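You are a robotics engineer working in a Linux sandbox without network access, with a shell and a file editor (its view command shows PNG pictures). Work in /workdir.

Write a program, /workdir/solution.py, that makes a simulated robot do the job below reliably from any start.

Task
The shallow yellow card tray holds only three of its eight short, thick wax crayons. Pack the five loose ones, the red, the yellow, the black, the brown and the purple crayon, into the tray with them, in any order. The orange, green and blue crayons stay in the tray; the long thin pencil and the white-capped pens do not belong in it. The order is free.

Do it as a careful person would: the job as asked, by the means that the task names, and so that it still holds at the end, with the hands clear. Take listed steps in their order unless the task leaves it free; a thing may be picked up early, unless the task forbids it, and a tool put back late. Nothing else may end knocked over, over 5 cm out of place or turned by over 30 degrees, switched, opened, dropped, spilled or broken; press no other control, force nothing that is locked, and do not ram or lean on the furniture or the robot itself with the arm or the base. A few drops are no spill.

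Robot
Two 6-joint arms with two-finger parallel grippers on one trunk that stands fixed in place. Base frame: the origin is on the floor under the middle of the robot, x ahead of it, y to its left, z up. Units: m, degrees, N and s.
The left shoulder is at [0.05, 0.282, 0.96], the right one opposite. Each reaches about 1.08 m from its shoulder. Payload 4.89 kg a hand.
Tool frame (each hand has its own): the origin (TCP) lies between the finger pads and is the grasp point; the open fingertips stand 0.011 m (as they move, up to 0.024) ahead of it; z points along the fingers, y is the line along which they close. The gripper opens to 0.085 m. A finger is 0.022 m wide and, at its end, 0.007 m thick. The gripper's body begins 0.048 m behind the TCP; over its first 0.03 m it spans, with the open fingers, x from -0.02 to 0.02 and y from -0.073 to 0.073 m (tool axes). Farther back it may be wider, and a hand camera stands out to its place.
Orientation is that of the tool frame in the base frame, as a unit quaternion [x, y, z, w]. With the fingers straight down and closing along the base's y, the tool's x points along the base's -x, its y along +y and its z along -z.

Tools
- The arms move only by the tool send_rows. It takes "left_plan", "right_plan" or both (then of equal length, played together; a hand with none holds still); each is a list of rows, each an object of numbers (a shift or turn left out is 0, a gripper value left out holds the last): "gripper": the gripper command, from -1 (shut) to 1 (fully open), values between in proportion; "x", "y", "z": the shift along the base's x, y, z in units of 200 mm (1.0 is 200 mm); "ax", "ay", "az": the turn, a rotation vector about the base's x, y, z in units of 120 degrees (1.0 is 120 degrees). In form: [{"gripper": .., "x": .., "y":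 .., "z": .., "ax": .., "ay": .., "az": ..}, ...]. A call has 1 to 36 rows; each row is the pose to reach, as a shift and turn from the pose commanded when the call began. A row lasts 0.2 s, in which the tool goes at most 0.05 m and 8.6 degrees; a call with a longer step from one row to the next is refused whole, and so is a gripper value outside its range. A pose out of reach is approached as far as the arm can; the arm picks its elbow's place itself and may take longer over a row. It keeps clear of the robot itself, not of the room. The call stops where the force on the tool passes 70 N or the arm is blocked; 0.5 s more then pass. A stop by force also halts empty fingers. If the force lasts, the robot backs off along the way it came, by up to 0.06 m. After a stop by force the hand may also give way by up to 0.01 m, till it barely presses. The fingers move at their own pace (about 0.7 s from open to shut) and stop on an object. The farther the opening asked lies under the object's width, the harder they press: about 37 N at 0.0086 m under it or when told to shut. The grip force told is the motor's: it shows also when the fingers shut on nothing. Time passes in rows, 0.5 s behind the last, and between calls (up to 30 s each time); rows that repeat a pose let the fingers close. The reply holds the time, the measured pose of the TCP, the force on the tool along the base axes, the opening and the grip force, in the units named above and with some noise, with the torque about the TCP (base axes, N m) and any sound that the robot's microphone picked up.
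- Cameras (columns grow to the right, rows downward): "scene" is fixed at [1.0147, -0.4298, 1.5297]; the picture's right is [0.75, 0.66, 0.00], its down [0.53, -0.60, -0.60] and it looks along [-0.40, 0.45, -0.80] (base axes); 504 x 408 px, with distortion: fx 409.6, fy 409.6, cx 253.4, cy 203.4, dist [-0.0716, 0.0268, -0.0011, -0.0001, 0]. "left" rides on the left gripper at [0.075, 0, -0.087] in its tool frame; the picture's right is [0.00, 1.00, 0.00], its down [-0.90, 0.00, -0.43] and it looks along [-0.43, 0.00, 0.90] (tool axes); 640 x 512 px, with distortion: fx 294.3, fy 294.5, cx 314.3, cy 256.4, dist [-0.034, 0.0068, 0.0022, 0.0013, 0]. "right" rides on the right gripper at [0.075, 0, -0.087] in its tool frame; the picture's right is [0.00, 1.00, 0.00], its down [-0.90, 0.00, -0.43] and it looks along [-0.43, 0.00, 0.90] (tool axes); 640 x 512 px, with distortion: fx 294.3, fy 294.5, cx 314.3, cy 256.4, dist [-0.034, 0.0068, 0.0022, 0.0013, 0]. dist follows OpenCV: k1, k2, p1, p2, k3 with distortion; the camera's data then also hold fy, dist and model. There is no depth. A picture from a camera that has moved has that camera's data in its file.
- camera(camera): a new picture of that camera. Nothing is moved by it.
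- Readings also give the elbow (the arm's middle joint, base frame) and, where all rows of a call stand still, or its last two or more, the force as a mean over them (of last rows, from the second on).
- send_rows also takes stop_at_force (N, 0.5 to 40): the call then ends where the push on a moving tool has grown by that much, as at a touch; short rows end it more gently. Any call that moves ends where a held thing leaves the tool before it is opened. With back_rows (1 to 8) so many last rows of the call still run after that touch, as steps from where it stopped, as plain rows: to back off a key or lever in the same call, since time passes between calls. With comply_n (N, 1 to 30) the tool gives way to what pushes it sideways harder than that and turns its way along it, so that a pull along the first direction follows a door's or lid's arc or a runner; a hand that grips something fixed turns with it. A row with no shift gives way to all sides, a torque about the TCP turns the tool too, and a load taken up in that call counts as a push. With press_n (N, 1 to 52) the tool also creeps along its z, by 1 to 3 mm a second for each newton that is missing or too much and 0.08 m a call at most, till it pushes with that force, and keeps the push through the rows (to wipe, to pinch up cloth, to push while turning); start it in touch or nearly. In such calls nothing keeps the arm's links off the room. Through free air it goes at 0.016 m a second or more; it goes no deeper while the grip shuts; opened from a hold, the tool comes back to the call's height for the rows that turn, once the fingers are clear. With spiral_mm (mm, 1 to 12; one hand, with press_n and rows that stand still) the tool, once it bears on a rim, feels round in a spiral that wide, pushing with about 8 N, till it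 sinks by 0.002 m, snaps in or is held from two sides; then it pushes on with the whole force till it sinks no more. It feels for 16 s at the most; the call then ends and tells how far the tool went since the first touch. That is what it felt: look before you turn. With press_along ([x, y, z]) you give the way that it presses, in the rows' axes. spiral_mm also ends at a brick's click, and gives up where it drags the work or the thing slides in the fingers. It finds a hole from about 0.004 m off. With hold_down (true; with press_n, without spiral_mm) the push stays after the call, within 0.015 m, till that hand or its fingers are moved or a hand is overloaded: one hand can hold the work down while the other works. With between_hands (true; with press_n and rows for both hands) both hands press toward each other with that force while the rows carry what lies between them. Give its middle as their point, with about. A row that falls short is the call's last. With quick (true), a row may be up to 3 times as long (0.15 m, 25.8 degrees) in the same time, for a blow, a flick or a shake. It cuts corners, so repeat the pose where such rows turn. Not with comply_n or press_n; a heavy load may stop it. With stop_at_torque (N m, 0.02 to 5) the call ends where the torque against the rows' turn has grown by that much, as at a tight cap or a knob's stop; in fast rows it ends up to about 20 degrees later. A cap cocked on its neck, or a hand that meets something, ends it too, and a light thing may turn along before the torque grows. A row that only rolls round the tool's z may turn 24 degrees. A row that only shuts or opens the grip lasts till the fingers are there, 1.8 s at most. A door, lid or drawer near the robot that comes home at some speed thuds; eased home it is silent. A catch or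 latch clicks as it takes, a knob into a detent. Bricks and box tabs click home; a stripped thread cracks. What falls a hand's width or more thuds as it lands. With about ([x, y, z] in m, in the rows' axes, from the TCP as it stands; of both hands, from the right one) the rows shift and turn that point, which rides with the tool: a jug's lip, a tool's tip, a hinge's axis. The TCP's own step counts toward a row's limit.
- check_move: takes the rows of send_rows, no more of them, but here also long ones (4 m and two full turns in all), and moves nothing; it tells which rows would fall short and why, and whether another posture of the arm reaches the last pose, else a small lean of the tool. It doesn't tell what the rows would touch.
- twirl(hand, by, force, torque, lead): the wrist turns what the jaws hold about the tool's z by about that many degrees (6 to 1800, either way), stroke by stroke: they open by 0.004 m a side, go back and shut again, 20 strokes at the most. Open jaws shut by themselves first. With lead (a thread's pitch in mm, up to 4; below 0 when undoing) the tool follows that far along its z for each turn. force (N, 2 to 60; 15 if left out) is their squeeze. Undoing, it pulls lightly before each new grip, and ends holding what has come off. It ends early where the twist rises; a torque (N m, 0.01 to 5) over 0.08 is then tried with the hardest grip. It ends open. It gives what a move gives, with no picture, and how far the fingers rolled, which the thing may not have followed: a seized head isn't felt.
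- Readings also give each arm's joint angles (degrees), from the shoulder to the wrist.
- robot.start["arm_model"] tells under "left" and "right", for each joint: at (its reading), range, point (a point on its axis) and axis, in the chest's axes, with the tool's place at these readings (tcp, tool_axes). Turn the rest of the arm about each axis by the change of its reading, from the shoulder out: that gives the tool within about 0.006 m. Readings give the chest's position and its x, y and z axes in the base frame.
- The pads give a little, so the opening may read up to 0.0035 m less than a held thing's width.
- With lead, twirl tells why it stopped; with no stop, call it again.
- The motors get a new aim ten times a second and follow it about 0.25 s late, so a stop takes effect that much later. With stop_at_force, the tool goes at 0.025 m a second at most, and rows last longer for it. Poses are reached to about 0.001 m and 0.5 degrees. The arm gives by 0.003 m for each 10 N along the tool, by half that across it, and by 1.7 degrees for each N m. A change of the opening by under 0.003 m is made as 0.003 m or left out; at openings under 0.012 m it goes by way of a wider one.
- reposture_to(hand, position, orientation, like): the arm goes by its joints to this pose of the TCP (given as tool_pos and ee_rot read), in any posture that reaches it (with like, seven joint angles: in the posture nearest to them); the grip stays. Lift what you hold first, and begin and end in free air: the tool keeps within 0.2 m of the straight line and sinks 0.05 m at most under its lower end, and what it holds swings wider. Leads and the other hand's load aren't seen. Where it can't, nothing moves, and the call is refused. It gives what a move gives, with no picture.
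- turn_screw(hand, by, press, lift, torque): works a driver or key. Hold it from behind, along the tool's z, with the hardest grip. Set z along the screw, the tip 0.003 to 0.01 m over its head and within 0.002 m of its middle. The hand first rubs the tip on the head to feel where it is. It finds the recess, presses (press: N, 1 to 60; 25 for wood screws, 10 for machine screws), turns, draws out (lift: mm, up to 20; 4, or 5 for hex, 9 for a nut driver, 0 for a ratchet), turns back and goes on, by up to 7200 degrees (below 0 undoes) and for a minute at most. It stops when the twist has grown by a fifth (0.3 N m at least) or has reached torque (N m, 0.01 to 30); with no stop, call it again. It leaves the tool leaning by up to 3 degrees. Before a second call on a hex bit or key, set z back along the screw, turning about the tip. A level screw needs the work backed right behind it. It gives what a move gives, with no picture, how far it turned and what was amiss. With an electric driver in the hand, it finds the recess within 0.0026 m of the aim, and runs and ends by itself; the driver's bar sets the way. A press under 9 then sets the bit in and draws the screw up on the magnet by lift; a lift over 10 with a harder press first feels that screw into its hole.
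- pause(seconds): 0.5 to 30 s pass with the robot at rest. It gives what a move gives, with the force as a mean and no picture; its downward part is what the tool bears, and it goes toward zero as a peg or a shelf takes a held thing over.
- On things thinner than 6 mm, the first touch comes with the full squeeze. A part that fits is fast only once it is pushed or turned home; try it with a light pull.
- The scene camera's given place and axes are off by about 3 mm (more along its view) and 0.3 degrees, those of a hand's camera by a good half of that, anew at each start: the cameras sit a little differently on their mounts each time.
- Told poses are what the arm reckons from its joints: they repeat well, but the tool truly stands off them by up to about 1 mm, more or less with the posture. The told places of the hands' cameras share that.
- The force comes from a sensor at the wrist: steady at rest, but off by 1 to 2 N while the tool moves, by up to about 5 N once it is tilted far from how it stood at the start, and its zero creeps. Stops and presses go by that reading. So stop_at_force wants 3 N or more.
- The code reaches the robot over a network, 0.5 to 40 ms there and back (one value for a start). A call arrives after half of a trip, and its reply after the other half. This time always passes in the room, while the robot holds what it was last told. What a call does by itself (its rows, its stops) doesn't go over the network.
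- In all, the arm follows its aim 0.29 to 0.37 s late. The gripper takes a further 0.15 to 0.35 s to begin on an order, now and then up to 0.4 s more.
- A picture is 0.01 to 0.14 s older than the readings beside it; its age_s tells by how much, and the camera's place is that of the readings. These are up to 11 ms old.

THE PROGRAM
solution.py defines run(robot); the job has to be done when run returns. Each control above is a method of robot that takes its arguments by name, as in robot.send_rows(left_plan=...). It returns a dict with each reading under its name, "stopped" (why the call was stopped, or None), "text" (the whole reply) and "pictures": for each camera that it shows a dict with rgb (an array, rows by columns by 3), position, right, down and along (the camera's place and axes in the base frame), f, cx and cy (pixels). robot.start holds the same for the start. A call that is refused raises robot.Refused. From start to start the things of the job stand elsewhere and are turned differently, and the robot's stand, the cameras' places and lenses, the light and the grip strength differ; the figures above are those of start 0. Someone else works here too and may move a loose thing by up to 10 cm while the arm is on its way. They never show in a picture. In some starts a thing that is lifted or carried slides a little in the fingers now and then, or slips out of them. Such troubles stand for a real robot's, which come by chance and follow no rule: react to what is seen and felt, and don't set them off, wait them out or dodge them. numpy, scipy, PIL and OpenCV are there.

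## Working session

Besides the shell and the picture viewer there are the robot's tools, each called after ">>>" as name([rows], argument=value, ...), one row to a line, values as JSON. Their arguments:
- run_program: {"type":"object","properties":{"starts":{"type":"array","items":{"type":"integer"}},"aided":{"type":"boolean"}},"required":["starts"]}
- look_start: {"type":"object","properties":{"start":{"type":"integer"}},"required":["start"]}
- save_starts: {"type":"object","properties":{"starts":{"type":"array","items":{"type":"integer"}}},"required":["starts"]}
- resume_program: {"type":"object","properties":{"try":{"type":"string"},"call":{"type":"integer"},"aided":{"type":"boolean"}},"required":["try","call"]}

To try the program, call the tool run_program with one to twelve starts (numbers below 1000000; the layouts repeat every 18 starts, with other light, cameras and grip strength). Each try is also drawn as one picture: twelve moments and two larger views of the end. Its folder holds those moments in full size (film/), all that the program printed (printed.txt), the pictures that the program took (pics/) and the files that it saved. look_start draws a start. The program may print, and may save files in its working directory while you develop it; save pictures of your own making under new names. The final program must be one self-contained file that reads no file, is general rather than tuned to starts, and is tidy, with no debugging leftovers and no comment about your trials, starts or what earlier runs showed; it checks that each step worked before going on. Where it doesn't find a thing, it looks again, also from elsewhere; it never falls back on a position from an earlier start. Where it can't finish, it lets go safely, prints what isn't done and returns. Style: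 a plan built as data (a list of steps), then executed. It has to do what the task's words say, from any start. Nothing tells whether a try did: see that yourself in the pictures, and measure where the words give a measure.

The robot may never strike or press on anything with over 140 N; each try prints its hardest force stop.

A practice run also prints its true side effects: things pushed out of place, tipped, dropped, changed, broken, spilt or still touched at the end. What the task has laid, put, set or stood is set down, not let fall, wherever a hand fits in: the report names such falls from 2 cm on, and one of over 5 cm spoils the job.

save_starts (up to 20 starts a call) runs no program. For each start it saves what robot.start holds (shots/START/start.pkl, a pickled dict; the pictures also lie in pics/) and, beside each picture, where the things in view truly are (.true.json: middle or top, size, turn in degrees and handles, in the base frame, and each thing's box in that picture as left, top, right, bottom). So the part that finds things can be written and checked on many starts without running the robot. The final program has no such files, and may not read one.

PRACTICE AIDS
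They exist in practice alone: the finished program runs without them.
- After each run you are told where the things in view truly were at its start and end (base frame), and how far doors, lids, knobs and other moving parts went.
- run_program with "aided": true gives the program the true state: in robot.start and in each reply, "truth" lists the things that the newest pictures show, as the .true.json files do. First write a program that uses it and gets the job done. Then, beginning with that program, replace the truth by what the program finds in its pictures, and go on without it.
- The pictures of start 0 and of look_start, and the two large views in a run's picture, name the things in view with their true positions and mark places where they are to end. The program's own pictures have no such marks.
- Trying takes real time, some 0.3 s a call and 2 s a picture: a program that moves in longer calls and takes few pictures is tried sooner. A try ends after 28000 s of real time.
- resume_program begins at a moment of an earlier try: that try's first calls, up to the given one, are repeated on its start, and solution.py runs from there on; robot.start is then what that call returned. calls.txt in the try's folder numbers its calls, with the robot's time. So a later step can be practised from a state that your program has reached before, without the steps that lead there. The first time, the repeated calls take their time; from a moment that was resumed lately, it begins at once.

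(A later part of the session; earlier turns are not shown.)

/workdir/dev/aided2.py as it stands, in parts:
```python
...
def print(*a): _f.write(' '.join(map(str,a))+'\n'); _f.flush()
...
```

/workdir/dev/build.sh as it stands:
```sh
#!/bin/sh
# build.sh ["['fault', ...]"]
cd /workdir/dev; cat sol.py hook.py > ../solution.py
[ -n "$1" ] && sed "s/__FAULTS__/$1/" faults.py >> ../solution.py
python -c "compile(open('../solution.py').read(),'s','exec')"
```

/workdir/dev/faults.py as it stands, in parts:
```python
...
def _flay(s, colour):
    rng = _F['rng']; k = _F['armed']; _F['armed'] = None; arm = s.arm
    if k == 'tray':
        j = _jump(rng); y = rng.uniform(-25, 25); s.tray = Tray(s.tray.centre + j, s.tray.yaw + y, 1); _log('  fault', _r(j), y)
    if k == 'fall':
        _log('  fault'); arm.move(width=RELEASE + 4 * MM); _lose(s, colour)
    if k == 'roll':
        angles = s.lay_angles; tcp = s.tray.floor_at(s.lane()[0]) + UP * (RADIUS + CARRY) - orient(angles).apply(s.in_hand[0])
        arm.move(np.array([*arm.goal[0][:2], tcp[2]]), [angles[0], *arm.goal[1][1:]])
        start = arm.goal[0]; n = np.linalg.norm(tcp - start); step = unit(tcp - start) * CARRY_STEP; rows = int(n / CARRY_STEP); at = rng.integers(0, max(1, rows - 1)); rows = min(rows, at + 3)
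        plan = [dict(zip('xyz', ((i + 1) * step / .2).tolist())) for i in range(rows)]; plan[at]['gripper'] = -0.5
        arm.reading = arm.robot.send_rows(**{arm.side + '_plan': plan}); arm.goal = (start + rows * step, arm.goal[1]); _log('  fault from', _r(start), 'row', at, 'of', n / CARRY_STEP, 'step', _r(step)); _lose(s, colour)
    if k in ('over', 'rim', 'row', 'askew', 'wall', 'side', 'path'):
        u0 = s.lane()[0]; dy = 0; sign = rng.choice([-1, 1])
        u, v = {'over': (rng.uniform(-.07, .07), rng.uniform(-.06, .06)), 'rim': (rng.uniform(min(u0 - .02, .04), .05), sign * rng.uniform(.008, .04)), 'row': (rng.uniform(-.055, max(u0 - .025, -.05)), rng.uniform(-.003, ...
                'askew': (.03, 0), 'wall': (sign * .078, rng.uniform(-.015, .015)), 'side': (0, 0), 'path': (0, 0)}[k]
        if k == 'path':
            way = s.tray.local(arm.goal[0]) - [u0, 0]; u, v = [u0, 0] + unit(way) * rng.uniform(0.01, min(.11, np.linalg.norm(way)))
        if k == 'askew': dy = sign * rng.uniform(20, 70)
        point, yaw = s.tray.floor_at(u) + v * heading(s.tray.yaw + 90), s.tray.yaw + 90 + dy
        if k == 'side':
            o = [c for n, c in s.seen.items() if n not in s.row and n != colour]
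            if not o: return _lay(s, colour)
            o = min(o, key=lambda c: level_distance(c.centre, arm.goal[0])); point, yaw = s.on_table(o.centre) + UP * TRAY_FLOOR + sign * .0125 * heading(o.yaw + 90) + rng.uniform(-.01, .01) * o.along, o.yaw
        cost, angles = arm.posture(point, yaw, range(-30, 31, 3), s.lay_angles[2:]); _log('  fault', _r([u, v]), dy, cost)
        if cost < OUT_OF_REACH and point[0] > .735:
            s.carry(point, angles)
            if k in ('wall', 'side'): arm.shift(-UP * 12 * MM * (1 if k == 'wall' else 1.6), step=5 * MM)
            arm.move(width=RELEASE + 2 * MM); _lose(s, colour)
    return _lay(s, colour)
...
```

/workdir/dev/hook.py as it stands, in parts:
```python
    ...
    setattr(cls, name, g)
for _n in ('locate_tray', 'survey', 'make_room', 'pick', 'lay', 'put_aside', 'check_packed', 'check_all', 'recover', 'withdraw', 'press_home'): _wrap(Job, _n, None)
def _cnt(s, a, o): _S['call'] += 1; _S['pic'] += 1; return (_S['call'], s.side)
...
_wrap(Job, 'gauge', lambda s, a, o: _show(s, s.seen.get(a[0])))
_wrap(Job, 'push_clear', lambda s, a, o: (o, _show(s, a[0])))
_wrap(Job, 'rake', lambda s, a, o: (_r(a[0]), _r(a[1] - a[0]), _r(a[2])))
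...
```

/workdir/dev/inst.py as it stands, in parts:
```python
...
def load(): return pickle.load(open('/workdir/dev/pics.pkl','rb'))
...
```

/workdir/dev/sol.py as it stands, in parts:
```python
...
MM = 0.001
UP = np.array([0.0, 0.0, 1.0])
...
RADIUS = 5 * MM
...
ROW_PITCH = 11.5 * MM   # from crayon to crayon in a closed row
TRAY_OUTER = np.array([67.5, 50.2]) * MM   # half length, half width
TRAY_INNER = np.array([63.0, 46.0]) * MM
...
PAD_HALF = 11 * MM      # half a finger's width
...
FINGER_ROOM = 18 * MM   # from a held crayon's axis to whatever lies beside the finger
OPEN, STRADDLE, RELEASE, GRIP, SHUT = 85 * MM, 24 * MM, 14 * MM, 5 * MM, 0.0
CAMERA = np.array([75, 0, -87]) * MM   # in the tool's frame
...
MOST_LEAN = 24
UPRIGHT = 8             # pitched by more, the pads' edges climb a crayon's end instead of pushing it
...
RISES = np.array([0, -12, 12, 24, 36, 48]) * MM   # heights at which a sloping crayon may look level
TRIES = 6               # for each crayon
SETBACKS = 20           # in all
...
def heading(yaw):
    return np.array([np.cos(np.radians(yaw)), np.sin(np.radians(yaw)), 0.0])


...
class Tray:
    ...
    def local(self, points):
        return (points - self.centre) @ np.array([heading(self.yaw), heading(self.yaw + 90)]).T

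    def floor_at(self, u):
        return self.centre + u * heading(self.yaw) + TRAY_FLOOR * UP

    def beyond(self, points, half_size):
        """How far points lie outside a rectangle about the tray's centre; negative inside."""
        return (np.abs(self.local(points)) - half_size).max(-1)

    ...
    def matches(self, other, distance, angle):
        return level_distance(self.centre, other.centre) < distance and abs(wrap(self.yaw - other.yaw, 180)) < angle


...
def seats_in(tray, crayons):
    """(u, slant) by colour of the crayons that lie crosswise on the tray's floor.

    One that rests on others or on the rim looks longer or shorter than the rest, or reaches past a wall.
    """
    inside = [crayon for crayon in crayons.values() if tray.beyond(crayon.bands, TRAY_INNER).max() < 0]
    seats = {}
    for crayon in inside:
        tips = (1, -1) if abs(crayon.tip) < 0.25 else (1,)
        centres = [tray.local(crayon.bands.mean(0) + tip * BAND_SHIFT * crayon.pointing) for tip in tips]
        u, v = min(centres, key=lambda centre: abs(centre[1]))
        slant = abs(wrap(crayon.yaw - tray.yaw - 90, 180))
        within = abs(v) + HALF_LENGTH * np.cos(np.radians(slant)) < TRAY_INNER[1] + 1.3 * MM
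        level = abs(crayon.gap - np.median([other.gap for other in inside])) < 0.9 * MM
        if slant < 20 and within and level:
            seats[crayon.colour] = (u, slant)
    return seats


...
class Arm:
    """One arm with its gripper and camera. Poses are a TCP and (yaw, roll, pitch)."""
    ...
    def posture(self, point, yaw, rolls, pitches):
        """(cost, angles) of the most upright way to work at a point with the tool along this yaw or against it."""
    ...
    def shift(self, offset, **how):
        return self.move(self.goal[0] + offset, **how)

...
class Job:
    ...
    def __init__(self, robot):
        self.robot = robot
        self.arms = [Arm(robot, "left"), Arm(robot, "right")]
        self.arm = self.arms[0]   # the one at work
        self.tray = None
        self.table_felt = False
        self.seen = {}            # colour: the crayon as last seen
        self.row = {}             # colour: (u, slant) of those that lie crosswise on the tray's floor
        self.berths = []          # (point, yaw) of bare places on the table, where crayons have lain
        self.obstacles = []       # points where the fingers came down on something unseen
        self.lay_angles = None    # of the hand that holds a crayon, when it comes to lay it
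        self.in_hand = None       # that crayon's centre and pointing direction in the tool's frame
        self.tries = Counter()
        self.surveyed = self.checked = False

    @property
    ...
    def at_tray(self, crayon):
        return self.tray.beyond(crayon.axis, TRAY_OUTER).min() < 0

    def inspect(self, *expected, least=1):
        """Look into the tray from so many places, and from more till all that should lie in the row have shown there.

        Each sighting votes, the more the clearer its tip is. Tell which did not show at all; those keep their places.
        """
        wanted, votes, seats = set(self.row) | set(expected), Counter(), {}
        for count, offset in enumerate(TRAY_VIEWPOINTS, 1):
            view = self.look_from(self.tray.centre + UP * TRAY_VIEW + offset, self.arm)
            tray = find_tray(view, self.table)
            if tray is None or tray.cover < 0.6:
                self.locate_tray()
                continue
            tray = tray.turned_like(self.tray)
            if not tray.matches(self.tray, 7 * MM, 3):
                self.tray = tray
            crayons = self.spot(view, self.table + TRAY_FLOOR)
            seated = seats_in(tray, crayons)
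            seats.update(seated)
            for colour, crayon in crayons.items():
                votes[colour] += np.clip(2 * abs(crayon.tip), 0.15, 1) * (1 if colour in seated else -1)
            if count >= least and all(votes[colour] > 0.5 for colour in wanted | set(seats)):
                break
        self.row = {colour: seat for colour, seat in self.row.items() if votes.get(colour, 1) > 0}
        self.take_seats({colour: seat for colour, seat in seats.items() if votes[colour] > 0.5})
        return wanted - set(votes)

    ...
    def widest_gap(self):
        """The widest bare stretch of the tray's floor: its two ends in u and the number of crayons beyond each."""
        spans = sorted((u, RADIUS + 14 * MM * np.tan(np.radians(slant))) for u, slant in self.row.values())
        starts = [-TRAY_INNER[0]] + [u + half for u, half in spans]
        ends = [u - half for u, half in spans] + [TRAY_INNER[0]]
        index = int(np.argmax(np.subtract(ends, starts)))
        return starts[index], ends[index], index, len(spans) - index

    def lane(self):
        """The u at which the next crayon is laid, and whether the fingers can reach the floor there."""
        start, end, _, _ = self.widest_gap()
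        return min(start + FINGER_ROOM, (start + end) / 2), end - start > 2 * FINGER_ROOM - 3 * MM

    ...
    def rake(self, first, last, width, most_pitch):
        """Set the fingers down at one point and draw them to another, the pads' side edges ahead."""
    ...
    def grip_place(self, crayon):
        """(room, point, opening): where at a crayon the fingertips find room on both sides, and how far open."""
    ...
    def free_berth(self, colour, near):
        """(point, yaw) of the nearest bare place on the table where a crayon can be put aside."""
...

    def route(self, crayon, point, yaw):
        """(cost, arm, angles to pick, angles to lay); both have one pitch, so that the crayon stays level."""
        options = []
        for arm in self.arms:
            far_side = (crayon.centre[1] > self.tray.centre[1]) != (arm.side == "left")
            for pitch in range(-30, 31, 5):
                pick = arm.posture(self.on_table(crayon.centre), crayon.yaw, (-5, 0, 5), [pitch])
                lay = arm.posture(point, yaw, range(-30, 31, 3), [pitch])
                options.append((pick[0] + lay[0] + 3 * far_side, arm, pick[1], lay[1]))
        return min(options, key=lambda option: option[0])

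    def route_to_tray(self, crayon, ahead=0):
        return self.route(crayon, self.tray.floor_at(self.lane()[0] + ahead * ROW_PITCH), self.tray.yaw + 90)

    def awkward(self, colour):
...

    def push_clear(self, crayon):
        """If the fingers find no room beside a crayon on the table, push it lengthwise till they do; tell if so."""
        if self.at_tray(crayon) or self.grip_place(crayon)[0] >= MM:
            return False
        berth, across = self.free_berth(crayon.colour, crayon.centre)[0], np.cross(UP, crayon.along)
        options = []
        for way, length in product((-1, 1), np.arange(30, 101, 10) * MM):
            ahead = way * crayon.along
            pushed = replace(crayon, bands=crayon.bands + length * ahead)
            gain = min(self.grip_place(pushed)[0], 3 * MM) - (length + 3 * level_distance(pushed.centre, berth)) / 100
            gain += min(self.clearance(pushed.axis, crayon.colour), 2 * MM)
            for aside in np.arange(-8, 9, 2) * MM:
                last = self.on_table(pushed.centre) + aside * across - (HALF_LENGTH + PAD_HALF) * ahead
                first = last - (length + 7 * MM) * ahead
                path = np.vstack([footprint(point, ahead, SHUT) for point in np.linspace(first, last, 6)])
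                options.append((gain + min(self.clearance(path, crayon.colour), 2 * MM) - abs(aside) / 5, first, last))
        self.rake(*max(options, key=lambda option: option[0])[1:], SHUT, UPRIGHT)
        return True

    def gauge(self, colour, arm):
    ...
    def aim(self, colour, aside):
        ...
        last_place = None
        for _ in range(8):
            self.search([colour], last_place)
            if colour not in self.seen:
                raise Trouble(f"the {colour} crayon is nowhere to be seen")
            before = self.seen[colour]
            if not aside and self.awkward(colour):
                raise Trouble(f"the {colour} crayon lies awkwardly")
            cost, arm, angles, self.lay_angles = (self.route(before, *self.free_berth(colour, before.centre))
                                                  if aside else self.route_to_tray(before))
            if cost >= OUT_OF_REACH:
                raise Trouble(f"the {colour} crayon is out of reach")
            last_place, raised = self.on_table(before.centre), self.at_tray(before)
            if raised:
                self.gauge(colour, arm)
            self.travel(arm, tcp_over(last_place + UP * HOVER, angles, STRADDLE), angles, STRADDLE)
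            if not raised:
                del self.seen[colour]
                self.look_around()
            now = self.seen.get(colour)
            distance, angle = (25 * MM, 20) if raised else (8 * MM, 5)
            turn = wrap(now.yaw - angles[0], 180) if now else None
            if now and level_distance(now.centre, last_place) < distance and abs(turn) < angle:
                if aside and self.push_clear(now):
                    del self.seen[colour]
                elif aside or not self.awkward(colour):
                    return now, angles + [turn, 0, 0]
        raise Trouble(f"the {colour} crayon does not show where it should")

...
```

```bash
cd /workdir/dev && python - <<'E'
s=open('sol.py').read()
def rep(a,b):
    global s
    assert s.count(a)==1,(s.count(a),a)
    s=s.replace(a,b)
rep('''tray.beyond(crayon.bands, TRAY_INNER).max() < 0]''','''tray.beyond(crayon.bands, TRAY_INNER).max() < 2 * MM]''')
rep('''< TRAY_INNER[1] + 1.3 * MM''','''< TRAY_INNER[1] + 1.8 * MM''')
rep('''    def push_clear(self, crayon):
        """If the fingers find no room beside a crayon on the table, push it lengthwise till they do; tell if so."""
        if self.at_tray(crayon) or self.grip_place(crayon)[0] >= MM:
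            return False
''','''    def get_at(self, crayon):
        """If the fingers find no room beside a crayon on the table, make some; tell if so."""
        if self.tray.beyond(crayon.centre, TRAY_OUTER) < 0 or self.grip_place(crayon)[0] >= MM:
            return False
        if self.tray.beyond(crayon.axis, TRAY_OUTER).min() < FINGER_ROOM and self.shoves < SHOVES:
            self.shove_tray(crayon)
        else:
            self.push_lengthwise(crayon)
        return True

    def shove_tray(self, crayon):
        """Push the tray from within, a finger's thickness away from a crayon that lies along its wall."""
        start, end, before, after = self.widest_gap()
        middle, place = (start + end) / 2, self.tray.local(crayon.centre)
        crosswise = int(np.argmax(np.abs(place) - TRAY_OUTER))
        way = -np.sign(place[crosswise])
        play = (TRAY_INNER[1] if crosswise
                else TRAY_INNER[0] - way * middle - 2 * RADIUS * (after if way > 0 else before)) - PAD_HALF
        first = self.tray.floor_at(middle)
        self.shoves += 1
        self.rake(first, first + way * (play + SHOVE) * heading(self.tray.yaw + 90 * crosswise), SHUT, MOST_LEAN)
        self.inspect()

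    def push_lengthwise(self, crayon):
        """Push a crayon by its end, out from beside whatever hems it in."""
''')
rep('''[1:], SHUT, UPRIGHT)
        return True
''','''[1:], SHUT, UPRIGHT)
''')
rep('''self.push_clear(now):
                    del self.seen[colour]''','''self.get_at(now):
                    del self.seen[colour]''')
rep('''TRIES = 6 ''','''SHOVE, SHOVES = 14 * MM, 2   # how far and how often the tray may be pushed aside
TRIES = 6 ''')
rep('''        self.tries = Counter()
''','''        self.tries = Counter()
        self.shoves = 0
''')
rep('''            if not tray.matches(self.tray, 7 * MM, 3):
                self.tray = tray
''','''            if not tray.matches(self.tray, 5 * MM, 3):
                self.tray = tray
''')
open('sol.py','w').write(s)
h=open('hook.py').read().replace("'push_clear'","'get_at'").replace("'press_home')","'press_home', 'shove_tray', 'push_lengthwise')")
open('hook.py','w').write(h)
f=open('faults.py').read()
f=f.replace("'wall', 'side', 'path'):","'wall', 'long', 'side', 'path'):").replace("'side': (0, 0),","'long': (rng.uniform(-.02, .02), sign * .0605), 'side': (0, 0),").replace("        if k == 'askew':","        if k == 'long': dy = 90\n        if k == 'askew':").replace("if k in ('wall', 'side'): arm.shift(-UP * 12 * MM * (1 if k == 'wall' else 1.6)","if k in ('wall', 'long', 'side'): arm.shift(-UP * 12 * MM * (1 if k != 'side' else 1.6)")
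open('faults.py','w').write(f)
E
python -c "import sol"; awk 'length>120' sol.py; cd ..; sh dev/build.sh "['wall','long','side','roll','tray','moved']"
```

```text
(no output)
```

>>> run_program(starts=[9,6,1,12])

```text
start 9: the program ran to its end; ended at 609 s after 382 calls; force stops 0; side effects: none; picture: runs/015_start9/film.png
truly, at the start (base frame, m): wax crayon middle [0.85, 0.2, 0.765], turned -90.0 degrees; crayon tray inside top [0.866, -0.023, 0.762], turned -159.0 degrees; wax crayon middle [0.85, 0.13, 0.765], turned -90.0 degrees; wax crayon middle [0.85, -0.13, 0.765], turned -90.0 degrees; wax crayon middle [0.85, -0.2, 0.765], turned -90.0 degrees; wax crayon middle [0.85, -0.27, 0.765], turned -90.0 degrees
truly, at the end (base frame, m): wax crayon middle [0.826, -0.051, 0.767], turned -153.0 degrees; crayon tray inside top [0.857, -0.036, 0.762], turned -153.0 degrees; wax crayon middle [0.846, -0.04, 0.767], turned 26.0 degrees; wax crayon middle [0.879, -0.025, 0.767], turned 26.0 degrees; wax crayon middle [0.856, -0.038, 0.767], turned 26.0 degrees; wax crayon middle [0.866, -0.032, 0.767], turned 26.0 degrees
truly, parts that move: compass head turns from 0 (shut) to 48 (open) degrees: 11.8 at the start, 11.8 to 11.8 on the way, 11.8 at the end; compass clamp nut turns from 0 (shut) to 180 (open) degrees: 0 at the start, 0 to 0 on the way, 0 at the end; compass needle leg turns from 6 (shut) to 90 (open) degrees: 23.6 at the start, 23.6 to 23.6 on the way, 23.6 at the end; right table drawer slides from 0 (shut) to 300 (open) mm: 0 at the start, 0 to 0 on the way, 0 at the end; left table drawer slides from 0 (shut) to 300 (open) mm: 0 at the start, 0 to 0 on the way, 0 at the end; silver safety pin point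 turns from 0 (shut) to 28 (open) degrees: 0 at the start, 0 to 0 on the way, 0 at the end
pick: the black crayon lies awkwardly
lay: injected slip
lay: injected slip
lay: the tray is not where it was
lay: injected slip
All eight crayons lie in the tray.

start 6: the program ran to its end; ended at 484 s after 303 calls; force stops 0; side effects: none; picture: runs/015_start6/film.png
truly, at the start (base frame, m): wax crayon middle [0.85, 0.25, 0.765], turned -90.0 degrees; crayon tray inside top [0.916, 0.056, 0.762], turned 76.0 degrees; wax crayon middle [0.85, 0.18, 0.765], turned -90.0 degrees; wax crayon middle [0.85, -0.08, 0.765], turned -90.0 degrees; wax crayon middle [0.85, -0.15, 0.765], turned -90.0 degrees; wax crayon middle [0.85, -0.22, 0.765], turned -90.0 degrees; small paper disc middle [1.015, -0.397, 0.76], its own corners [[0.995, -0.396, 0.76], [1.013, -0.417, 0.76], [1.035, -0.399, 0.76], [1.017, -0.377, 0.76]], 100% lying open; medium paper disc middle [1.02, -0.325, 0.76], its own corners [[0.993, -0.313, 0.76], [1.007, -0.353, 0.76], [1.047, -0.338, 0.76], [1.033, -0.298, 0.76]], 100% lying open; right table drawer middle [0.906, -0.26, 0.665], slid to 0.0 (shut 0.0, open 0.3); large paper disc middle [1.025, -0.235, 0.76], its own corners [[0.997, -0.207, 0.76], [0.997, -0.263, 0.76], [1.053, -0.263, 0.76], [1.054, -0.207, 0.76]], 100% lying open; ribbon middle [1.045, -0.473, 0.761], its own corners [[0.987, -0.46, 0.76], [0.989, -0.481, 0.76], [1.102, -0.484, 0.76], [1.1, -0.463, 0.76]], 100% lying open
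truly, at the end (base frame, m): wax crayon middle [0.915, 0.058, 0.767], turned -104.0 degrees; crayon tray inside top [0.913, 0.046, 0.762], turned 76.0 degrees; wax crayon middle [0.911, 0.035, 0.767], turned 76.0 degrees; wax crayon middle [0.905, 0.016, 0.767], turned 76.0 degrees; wax crayon middle [0.907, 0.026, 0.767], turned 76.0 degrees; wax crayon middle [0.991, 0.055, 0.765], turned 167.0 degrees
truly, parts that move: right table drawer slides from 0 (shut) to 300 (open) mm: 0 at the start, 0 to 0 on the way, 0 at the end; compass head turns from 0 (shut) to 48 (open) degrees: 11.8 at the start, 11.8 to 11.8 on the way, 11.8 at the end; compass needle leg turns from 6 (shut) to 90 (open) degrees: 23.6 at the start, 23.6 to 23.6 on the way, 23.6 at the end; compass clamp nut turns from 0 (shut) to 180 (open) degrees: 0 at the start, 0 to 0 on the way, 0 at the end
lay: injected slip
lay: injected slip
lay: injected slip
pick: the purple crayon is out of reach
pick: the purple crayon is out of reach
pick: the purple crayon is out of reach
pick: the purple crayon is out of reach
pick: the purple crayon is out of reach
Not done. Not seen to lie in the tray: purple.

start 1: the program ran to its end; ended at 598 s after 359 calls; force stops 0; side effects: wax crayon was let fall 2 cm into its place; picture: runs/015_start1/film.png
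truly, at the start (base frame, m): wax crayon middle [0.8, 0.25, 0.765], turned -90.0 degrees; crayon tray inside top [0.851, 0.028, 0.762], turned 108.0 degrees; wax crayon middle [0.8, 0.18, 0.765], turned -90.0 degrees; wax crayon middle [0.8, -0.08, 0.765], turned -90.0 degrees; wax crayon middle [0.8, -0.15, 0.765], turned -90.0 degrees; wax crayon middle [0.8, -0.22, 0.765], turned -90.0 degrees; small paper disc middle [0.965, -0.397, 0.76], its own corners [[0.945, -0.396, 0.76], [0.963, -0.417, 0.76], [0.985, -0.399, 0.76], [0.967, -0.377, 0.76]], 100% lying open; medium paper disc middle [0.97, -0.325, 0.76], its own corners [[0.943, -0.313, 0.76], [0.957, -0.353, 0.76], [0.997, -0.338, 0.76], [0.983, -0.298, 0.76]], 100% lying open; right table drawer middle [0.856, -0.26, 0.665], slid to 0.0 (shut 0.0, open 0.3); large paper disc middle [0.975, -0.235, 0.76], its own corners [[0.947, -0.207, 0.76], [0.947, -0.263, 0.76], [1.003, -0.263, 0.76], [1.004, -0.207, 0.76]], 100% lying open; ribbon middle [0.995, -0.473, 0.761], its own corners [[0.937, -0.46, 0.76], [0.939, -0.481, 0.76], [1.052, -0.484, 0.76], [1.05, -0.463, 0.76]], 100% lying open; ribbon middle [1.0, -0.525, 0.761], its own corners [[0.944, -0.509, 0.76], [0.945, -0.53, 0.76], [1.056, -0.541, 0.76], [1.056, -0.519, 0.76]], 100% lying open; crayon tray middle [0.851, 0.028, 0.769], turned 108.0 degrees; wax crayon middle [0.869, -0.027, 0.767], turned 108.0 degrees
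truly, at the end (base frame, m): wax crayon middle [0.861, 0.07, 0.767], turned 99.0 degrees; crayon tray inside top [0.866, 0.036, 0.762], turned 99.0 degrees; wax crayon middle [0.868, 0.036, 0.767], turned 99.0 degrees; wax crayon middle [0.87, 0.012, 0.767], turned 99.0 degrees; wax crayon middle [0.868, 0.026, 0.767], turned -81.0 degrees; wax crayon middle [0.865, 0.047, 0.767], turned 99.0 degrees
truly, parts that move: right table drawer slides from 0 (shut) to 300 (open) mm: 0 at the start, 0 to 0 on the way, 0 at the end; compass head turns from 0 (shut) to 48 (open) degrees: 11.8 at the start, 11.8 to 11.8 on the way, 11.8 at the end; compass needle leg turns from 6 (shut) to 90 (open) degrees: 23.6 at the start, 23.6 to 23.6 on the way, 23.6 at the end; compass clamp nut turns from 0 (shut) to 180 (open) degrees: 0 at the start, 0 to 0 on the way, 0 at the end
lay: injected slip
lay: injected slip
lay: injected slip
lay: the purple crayon has slipped out of the fingers
All eight crayons lie in the tray.

start 12: the program ran to its end; ended at 482 s after 295 calls; force stops 0; side effects: none; picture: runs/015_start12/film.png
truly, at the start (base frame, m): wax crayon middle [0.8, 0.25, 0.765], turned -90.0 degrees; crayon tray inside top [0.774, 0.028, 0.762], turned -69.0 degrees; wax crayon middle [0.8, 0.18, 0.765], turned -90.0 degrees; wax crayon middle [0.8, -0.08, 0.765], turned -90.0 degrees; wax crayon middle [0.8, -0.15, 0.765], turned -90.0 degrees; wax crayon middle [0.8, -0.22, 0.765], turned -90.0 degrees; wax crayon middle [0.753, 0.082, 0.767], turned -69.0 degrees; wax crayon middle [0.758, 0.071, 0.767], turned 111.0 degrees; wax crayon middle [0.761, 0.059, 0.767], turned -69.0 degrees; crayon tray middle [0.774, 0.028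, 0.769], turned -69.0 degrees
truly, at the end (base frame, m): wax crayon middle [0.762, 0.019, 0.767], turned -80.0 degrees; crayon tray inside top [0.759, 0.029, 0.762], turned -79.0 degrees; wax crayon middle [0.76, 0.032, 0.767], turned 101.0 degrees; wax crayon middle [0.756, 0.052, 0.767], turned -79.0 degrees; wax crayon middle [0.758, 0.042, 0.767], turned 101.0 degrees; wax crayon middle [0.766, -0.003, 0.767], turned -78.0 degrees
truly, parts that move: compass head turns from 0 (shut) to 48 (open) degrees: 11.8 at the start, 11.8 to 11.8 on the way, 11.8 at the end; compass needle leg turns from 6 (shut) to 90 (open) degrees: 23.6 at the start, 23.6 to 23.6 on the way, 23.6 at the end; compass clamp nut turns from 0 (shut) to 180 (open) degrees: 0 at the start, 0 to 0 on the way, 0 at the end; right table drawer slides from 0 (shut) to 300 (open) mm: 0 at the start, 0 to 0 on the way, 0 at the end
lay: injected slip
lay: injected slip
All eight crayons lie in the tray.
```

```bash
cd /workdir && for r in 015_start1 015_start6 015_start9 015_start12; do echo $r; grep -n "FAULT\|TROUBLE\|fault\|gauge\|PRESS\|SHOVE\|PUSH\|rake\|get_at (True" runs/$r/trace.txt | sed "s/'//g; s/\.0,/,/g; s/\.0\]/]/g" | cut -c1-170; done; n=$(grep -n "has slipped" runs/015_start1/trace.txt | head -1 | cut -d: -f1); sed -n $((n-32)),$((n+16))p runs/015_start1/trace.txt | sed "s/'//g; s/\.0,/,/g; s/\.0\]/]/g" | sed 's/ err \[[^]]*\]//; s/ elb [0-9.]*//' | cut -c1-230
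```

```text
015_start1
20:FAULT black tray
34:  fault [-24.5, -44.3, 0] -1.545400241056356
71:   rake ([847.5, 37.2, 762.1], [5.1, -15.9, 0], 14.0)
77:FAULT brown roll
93:  fault from [795.2, -147.9, 817.1] row 2 of 6.076322698561658 step [8.9, 28.6, 0]
154:   rake ([844.2, 46.7, 761.5], [4.7, -14.7, 0], 14.0)
160:FAULT purple long
174:  fault [8.6, 60.5] 90 3.3029426843875553
196:FAULT yellow moved
197:  fault [-57.2, 33.4, 0]
249:   rake ([839.7, 61.6, 762.2], [5.9, -18.1, 0], 14.0)
255:FAULT red side
269:  fault [0, 0] 0 0.8138435811102335
294:SHOVE_TRAY
306:   rake ([840.1, 60.3, 762.1], [46.6, 15.1, 0], 0.0)
311:   get_at (True, (purple, [790.2, 16, 765.1], uv, [-0, 69.2], slant, -86, z, [5, 5], gap, 53.1, grip, [-4.3, 0, 0, 24]))
320:SHOVE_TRAY
333:   rake ([849.8, 65, 762.1], [47.7, 11.1, 0], 0.0)
338:   get_at (True, (purple, [790, 16.2, 765.1], uv, [-7.3, 77.8], slant, -82, z, [5, 5], gap, 53, grip, [-4.3, 0, 0, 24]))
346:PUSH_LENGTHWISE
359:   rake ([780.5, 77, 760.1], [24.9, -83.4, 0], 0.0)
360:   get_at (True, (purple, [790.2, 16.3, 765.1], uv, [-7.3, 77.6], slant, -82, z, [5, 5], gap, 52.8, grip, [-4.7, 0, 0, 24]))
369:PUSH_LENGTHWISE
382:   rake ([779.9, 63, 760.1], [25, -72.8, 0], 0.0)
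383:   get_at (True, (purple, [792.2, 2.7, 765.1], uv, [-21, 77.7], slant, -80, z, [5, 5], gap, 52.9, grip, [-3.6, 0, 0, 24]))
392:PUSH_LENGTHWISE
405:   rake ([777.1, 55.6, 760.1], [28.3, -71.6, 0], 0.0)
406:   get_at (True, (purple, [792.1, -4.1, 765.1], uv, [-27.7, 78.9], slant, -77, z, [5, 5], gap, 53, grip, [-3.7, 10, 0, 24]))
413:PUSH_LENGTHWISE
425:   rake ([773.6, 51.1, 760.1], [23.2, -52.1, 0], 0.0)
426:   get_at (True, (purple, [791.2, -7.8, 765.1], uv, [-31.2, 80.4], slant, -75, z, [5, 5], gap, 52.8, grip, [-3.9, 0, 0, 19]))
492:  TROUBLE lay the purple crayon has slipped out of the fingers
515:   rake ([859.4, 79.4, 761.6], [2.4, -16.2, 0], 14.0)
015_start6
20:FAULT black moved
21:  fault [91.9, 36, 0]
78:   rake ([919.5, 68.7, 762], [-4.6, -18.6, 0], 14.0)
84:FAULT brown tray
98:  fault [-26.7, 66.2, 0] 11.73189255905519
135:   rake ([922.3, 79.2, 761.9], [-4.5, -18.4, 0], 14.0)
141:FAULT purple long
156:  fault [17.4, -60.5] 90 47.22935458006593
178:FAULT yellow roll
193:  fault from [846.7, 181.3, 818.6] row 2 of 4.412167151213217 step [15.7, -25.6, 0]
219:   gauge (yellow, [894.1, 111.5, 780.7], uv, [50.2, 33], slant, 2, z, [10.4, 27.2], gap, 55.4, grip, [4.7, 18.5, 21.7, 24])
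294:   rake ([922.8, 89, 761.8], [-4.2, -17, 0], 14.0)
300:FAULT red wall
314:  fault [78, -14.1] 0 16.016814527334226
337:SHOVE_TRAY
349:   rake ([922.9, 89.3, 761.9], [-9.8, -39.2, 0], 0.0)
354:   get_at (True, (red, [950, 133, 764.9], uv, [92.7, -14.7], slant, 0, z, [5, 5], gap, 54.5, grip, [3.4, 0, 0, 19]))
427:  TROUBLE pick the purple crayon is out of reach
439:  TROUBLE pick the purple crayon is out of reach
451:  TROUBLE pick the purple crayon is out of reach
463:  TROUBLE pick the purple crayon is out of reach
475:  TROUBLE pick the purple crayon is out of reach
015_start9
19:FAULT black moved
20:  fault [-48.4, 83, 0]
22:  TROUBLE pick the black crayon lies awkwardly
102:   rake ([858, -23.6, 762], [13.4, 5.2, 0], 14.0)
108:FAULT brown wall
122:  fault [-78, -5.1] 0 29.422584578017926
144:FAULT purple roll
160:  fault from [847.9, -271, 816.9] row 2 of 8.357798827832779 step [2.2, 29.9, 0]
214:SHOVE_TRAY
226:   rake ([834.8, -32.6, 762], [-32, -12.5, 0], 0.0)
231:   get_at (True, (brown, [936.3, 9.8, 765], uv, [-89.5, -3.6], slant, 0, z, [5, 5], gap, 54.3, grip, [2.2, 0, 0, 15]))
283:   rake ([839.4, -32.9, 762.8], [10.5, 4.2, 0], 14.0)
335:   rake ([821.9, -37.7, 762], [17.8, 7.1, 0], 14.0)
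341:FAULT yellow tray
356:  fault [2.9, 45, 0] -6.228517029140079
363:  TROUBLE lay the tray is not where it was
439:   rake ([813.4, -43.4, 762.6], [15.8, 6.3, 0], 14.0)
445:FAULT red long
459:  fault [-3.9, -60.5] 90 0.24141903944490778
483:SHOVE_TRAY
495:   rake ([818.5, -41.4, 762.5], [18.1, -45.5, 0], 0.0)
500:   get_at (True, (red, [837, 30.9, 765.5], uv, [-13.3, -68.5], slant, 85, z, [5, 5], gap, 54.4, grip, [-1.4, 0, 0, 19]))
507:PUSH_LENGTHWISE
519:   rake ([780.3, 8.2, 760.5], [43.7, 17.3, 0], 0.0)
520:   get_at (True, (red, [837, 30.7, 765.5], uv, [-13.2, -68.4], slant, 85, z, [5, 5], gap, 54.3, grip, [-1.3, 0, 0, 19]))
015_start12
16:FAULT black moved
17:  fault [-61.6, 3.7, 0]
70:   rake ([775.5, 16.2, 762.2], [-6.2, 16.1, 0], 14.0)
76:FAULT brown long
90:  fault [11.6, 60.5] 90 3.5526705158675727
116:SHOVE_TRAY
128:   rake ([780.2, 4, 762.1], [-45.7, -17.6, 0], 0.0)
133:   get_at (True, (brown, [832.8, 36.6, 765.1], uv, [3.6, 74.1], slant, -85, z, [5, 5], gap, 55.1, grip, [3, 0, 0, 15]))
220:   rake ([765.9, -2.2, 761.9], [-4.8, 17.9, 0], 14.0)
226:FAULT yellow roll
242:  fault from [799.5, 182.1, 816.7] row 3 of 5.917790134131742 step [-6.2, -29.4, 0]
265:   gauge (yellow, [770.9, 69.3, 773.6], uv, [-42.5, 19.4], slant, 3, z, [7.8, 22.9], gap, 54.2, grip, [3.4, -9.2, 13.4, 19])
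305:   rake ([762.8, 13.3, 762], [-2.6, 13.6, 0], 14.0)
356:   rake ([764.7, -0.3, 761.9], [-2.6, 13.9, 0], 14.0)
362:FAULT red tray
376:  fault [69.5, 31.6, 0] -1.2220995424235603
413:   rake ([766.9, -12.2, 762.1], [-2.7, 14.1, 0], 14.0)
419:FAULT purple side
      296 r 503.6 [829.8, -147.6, 834.4] [-0, 0, -0] F [1, 0.7, 0.1] w 0.0136 0.0  
      297 r 505.4 [829.3, -147.7, 929.8] [0, -0, 0] F [1.4, 0.4, -0.6] w 0.0852 0.1  
   look (298, right)
   spot [(purple, [801, -147], 0, 0.66, -1.18, 53.3), (red, [771, -4], 108, 0.54, 0.87, 53.5)]
      299 r 508.6 [866.7, 29.6, 870.8] [0, 0, 8] F [0.7, 0.7, -0.6] w 0.0852 0.0  
   look (300, right)
   spot [(red, [772, -1], 108, 0.59, 1.22, 52.6)]
   take_stock ([865.5, 35, 759.7], 98.8, 1, [(orange, -56.6, 0.4), (green, -44.8, 0.1), (blue, -33.8, 0.3), (black, -24, 0.2), (brown, -9.4, 0.2), (yellow, 0.4, 0.5)], v, [-0.1, 0.4, -0.3, 0.6, -0.2, -1.2], q, 0.4, tip, 0.56)
MAKE_ROOM
PICK purple False
      301 r 511.3 [796.7, -147.8, 835.7] [-0, 0, 10] F [0.6, 0.9, 0.3] w 0.0236 0.1  
   look (302, right)
   spot [(purple, [799, -147], 0, 0.63, -1.03, 52.9), (red, [770, -4], 108, 0.54, 0.92, 53.1)]
      303 r 513.3 [795.3, -147, 815.5] [-0, 0, 10] F [0.8, 0.7, -0.6] w 0.0236 0.1  
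      304 r 514.1 [795.7, -146.7, 809.9] [-0, 0, 10] F [0.6, 0.5, 0.8] w 0.0236 0.1 feel 
      305 r 516.3 [795.8, -146.6, 791.8] [-0, 0, 10] F [0.2, 1.3, -0.1] w 0.0236 0.0 feel 
      306 r 518.8 [795.7, -146.9, 785.2] [-0, 0, 10] F [1, 1.3, 1.1] w 0.0236 0.0 feel stopped in row 10 (right hand): the force on the tool changed by as much as was asked; the
      307 r 519.6 [795.8, -146.8, 786.2] [-0, 0, 10] F [1.5, 0.7, 0.1] w 0.0236 0.1  
   lower (747.7, 759.6)
   feel_down -0.1
      308 r 521.1 [795.5, -146.6, 788.4] [-0, 0, 10] F [1.7, 2.4, 3.4] w 0.01 18.5  
      309 r 522.3 [794.9, -147.4, 818] [-0, 0, 10] F [0.6, 1, -0.3] w 0.0096 17.9  
LAY purple
      310 r 524.6 [857.7, 58.1, 820.7] [9, 0, 10] F [0.9, 0.7, -0.2] w 0.0096 18.2  
   look (311, right)
   held gap 52.0 contrast [1.24, 0.82] tip -0.97 purple moved -1.0
   measure_hold ([-1.2, -0, 24.4], shift, -2.0)
      312 r 525.6 [857.3, 57.2, 820.6] [9, 0, 10] F [0.9, 0.3, 0] w 0.0096 18.2  
      313 r 527.0 [857.1, 57.4, 812.3] [9, 0, 10] F [1.2, 0.9, 0.4] w 0.0052 0.0 feel stopped in row 1 (right hand): the held thing left the tool; the commanded pose is now the
      314 r 527.8 [857.2, 57.6, 813.2] [9, 0, 10] F [1.2, 0.8, 0.5] w 0.0056 0.0  
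   lower (749.6, 786.5)
   feel_down 24.9
  TROUBLE lay the purple crayon has slipped out of the fingers
RECOVER purple
      315 r 528.6 [857.2, 57.5, 813.2] [9, 0, 10] F [0.9, 0.7, 0.5] w 0.0056 0.0  
      316 r 529.6 [857.2, 57.6, 813.2] [9, 0, 10] F [1.2, 0.7, 0.4] w 0.0136 0.1  
      317 r 531.0 [853.3, 57.2, 834.8] [9, 0, 10] F [0.4, 0.6, -0.4] w 0.0136 0.0  
      318 r 532.6 [867, 29.1, 870.7] [0, -0, 8] F [0.3, 1, 0.1] w 0.0848 0.0  
   look (319, right)
   spot [(purple, [862, 58], 9, 0.71, -1.06, 53.3), (red, [772, -1], 108, 0.6, 1.23, 52.6)]
   take_stock ([865.4, 35, 759.6], 98.8, 1, [(orange, -56.5, 0.3), (green, -44.8, 0.1), (blue, -33.7, 0.2), (black, -24, 0.2), (brown, -9.3, 0.1), (yellow, 0.4, 0.4), (purple, 23.3, 0.3)], v, [0.2, -0.1, 0.4, -0.2, 0.6, -0.2, -1.2
   order [red]
MAKE_ROOM
      320 r 537.5 [549.4, -400, 1003.1] [0, 0, 0] F [0.6, 1.4, 0.1] w 0.0848 0.1  
      321 l 540.9 [858.4, 78.9, 815.3] [-81, 0, 0] F [0.3, 0.2, -0.5] w 0.0136 0.1  
      322 l 541.7 [859.1, 79.7, 810.9] [-81, 0, 1] F [0.3, 0, -0.3] w 0.0136 0.0 feel 
      323 l 543.9 [859, 79.7, 792.5] [-81, 0, 1] F [0.6, 0.3, -0.2] w 0.0136 0.1 feel 
      324 l 546.2 [859.1, 79.7, 786.5] [-81, 0, 1] F [0.5, -0.7, 1.4] w 0.0136 0.0 feel stopped in row 9 (left hand): the force on the tool changed by as much as was asked; the c
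      325 l 547.0 [858.9, 79.7, 787.7] [-81, 0, 1] F [0.6, -0.2, 0] w 0.0136 0.1  
```

```bash
cd /workdir/dev && cat > t39.py <<'E'
import sol,pickle,numpy as np
from sol import *
class R: pass
for st in (6,9):
  r=R(); r.start=pickle.load(open(f'/workdir/shots/{st}/start.pkl','rb'))
  arms=[Arm(r,'left'),Arm(r,'right')]
  for rolls in ((-5,0,5),(-10,-5,0,5,10)):
    print('rolls',rolls[-1])
    for y in (0,0.1,0.2,0.3,0.4):
        out=[]
        for yaw in (0,20,45,70,90,110,135,160):
            m=0
            for x in np.arange(0.85,1.1,0.005):
                if min(a.posture(np.array([x,y,0.76]),yaw,rolls,range(-30,31,5))[0] for a in arms)<1000: m=x
            out.append('%.3f'%m)
        print('  y',y,*out)
  break
E
python t39.py; grep -h "wax crayon" -r ../shots/*/pics/*scene.true.json | head -0; sed -n 420,440p ../runs/015_start6/trace.txt | cut -c1-200
```

```text
rolls 5
  y 0 1.000 1.005 1.005 0.980 0.945 0.980 1.005 1.005
  y 0.1 1.045 1.025 0.985 0.935 0.970 1.010 1.040 1.045
  y 0.2 1.070 1.060 1.025 0.970 0.990 1.030 1.060 1.070
  y 0.3 1.090 1.080 1.050 1.005 0.990 1.035 1.075 1.090
  y 0.4 1.095 1.090 1.065 1.025 0.990 1.030 1.075 1.095
rolls 10
  y 0 1.010 1.010 1.010 0.995 0.965 0.995 1.010 1.010
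  y 0.1 1.050 1.040 1.005 0.960 0.990 1.025 1.045 1.045
  y 0.2 1.075 1.070 1.040 0.995 1.010 1.045 1.070 1.075
  y 0.3 1.090 1.090 1.065 1.025 1.015 1.055 1.085 1.090
  y 0.4 1.095 1.100 1.080 1.040 1.015 1.050 1.085 1.100
CHECK_PACKED red
      267 l 443.5 [908.0, 59.3, 836.1] [-14.0, 0.0, 10.0] err [0.2, -0.3, 0.1] F [-0.2, -0.3, 0.7] w 0.0144 0.1 elb 35.9  
      268 l 445.5 [913.3, 53.0, 874.0] [-0.0, -0.0, 10.0] err [0.3, 0.2, -0.3] F [-0.5, 0.2, 0.3] w 0.0846 0.0 elb 28.1  
   look (269, 'left')
   spot [('red', [916.0, 59.0], 166, 0.48, 1.07, 54.4), ('purple', [990.0, 55.0], 77, 0.42, -0.95, 53.9)]
   take_stock ([912.7, 46.3, 760.0], 75.8, 1.0, [('orange', -60.6, 0.0), ('green', -50.6, 0.1), ('blue', -40.8, 0.3), ('black', -31.0, 0.1), ('brown', -21.0, 0.0), ('yellow', -11.2, 0.1), ('red', 12.7
PICK purple True
  TROUBLE pick the purple crayon is out of reach
RECOVER purple
      270 l 447.3 [913.3, 53.0, 874.0] [-0.0, -0.0, 10.0] err [0.3, 0.2, -0.3] F [-0.3, -0.4, 0.3] w 0.0846 0.1 elb 28.1  
      271 l 448.2 [913.3, 53.0, 874.0] [-0.0, -0.0, 10.0] err [0.3, 0.2, -0.3] F [-0.1, -0.1, -0.2] w 0.0846 0.0 elb 28.1  
   look (272, 'left')
   spot [('purple', [990.0, 55.0], 77, 0.42, -0.92, 53.9)]
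   take_stock ([912.7, 46.3, 760.0], 75.8, 1.0, [('orange', -60.5, 0.1), ('green', -50.6, 0.1), ('blue', -40.8, 0.3), ('black', -31.0, 0.1), ('brown', -21.0, 0.0), ('yellow', -11.2, 0.1), ('red', 12.7
      273 l 450.2 [913.5, 62.2, 950.6] [-0.0, -0.0, 14.0] err [0.4, 0.2, -0.1] F [-0.5, -0.7, -0.1] w 0.0846 0.1 elb 29.2  
   look (274, 'left')
   spot [('purple', [993.0, 55.0], 77, 0.44, -0.87, 54.7)]
   order ['purple']
PICK purple True
  TROUBLE pick the purple crayon is out of reach
RECOVER purple
```

```bash
cd /workdir/dev && python - <<'E'
s=open('sol.py').read()
def rep(a,b):
    global s
    assert s.count(a)==1,(s.count(a),a)
    s=s.replace(a,b)
rep('''        if self.tray.beyond(crayon.axis, TRAY_OUTER).min() < FINGER_ROOM and self.shoves < SHOVES:
            self.shove_tray(crayon)
''','''        lacking = WALL_ROOM - self.tray.beyond(crayon.axis, TRAY_OUTER).min()
        if 4 * MM < lacking < MOST_SHOVE - self.shoved:
            self.shove_tray(crayon, lacking)
''')
rep('''    def shove_tray(self, crayon):
        """Push the tray from within, a finger's thickness away from a crayon that lies along its wall."""''',
'''    def shove_tray(self, crayon, distance):
        """Push the tray from within, away from a crayon that lies along its wall."""''')
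rep('''        self.shoves += 1
        self.rake(first, first + way * (play + SHOVE) *''','''        self.shoved += distance
        self.rake(first, first + way * (play + distance) *''')
rep('''SHOVE, SHOVES = 14 * MM, 2   # how far and how often the tray may be pushed aside
''','')
rep('''OPEN, STRADDLE,''','''WALL_ROOM = 25 * MM     # from a lying crayon's axis to a wall, for an open finger to go between
MOST_SHOVE = 40 * MM    # how far the tray may be pushed aside in all
OPEN, STRADDLE,''')
rep('''        self.shoves = 0
''','''        self.shoved = 0.0
''')
rep('''    def route(self, crayon, point, yaw):''','''    def route(self, crayon, point, yaw, rolls):''')
rep('''crayon.yaw, (-5, 0, 5), [pitch])''','''crayon.yaw, rolls, [pitch])''')
rep('''        return self.route(crayon, self.tray.floor_at(self.lane()[0] + ahead * ROW_PITCH), self.tray.yaw + 90)
''','''        point = self.tray.floor_at(self.lane()[0] + ahead * ROW_PITCH)
        return self.route(crayon, point, self.tray.yaw + 90, (-5, 0, 5))

    def route_aside(self, crayon):
        return self.route(crayon, *self.free_berth(crayon.colour, crayon.centre), range(-12, 13, 4))
''')
rep('''            cost, arm, angles, self.lay_angles = (self.route(before, *self.free_berth(colour, before.centre))
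                                                  if aside else self.route_to_tray(before))
''','''            cost, arm, angles, self.lay_angles = self.route_aside(before) if aside else self.route_to_tray(before)
''')
open('sol.py','w').write(s)
E
python -c "import sol"; awk 'length>120' sol.py; cd ..; sh dev/build.sh "['path','path','roll','roll','over','rim','row','wall','long','fall','slide','tilt','late']"
```

```text
(no output)
```

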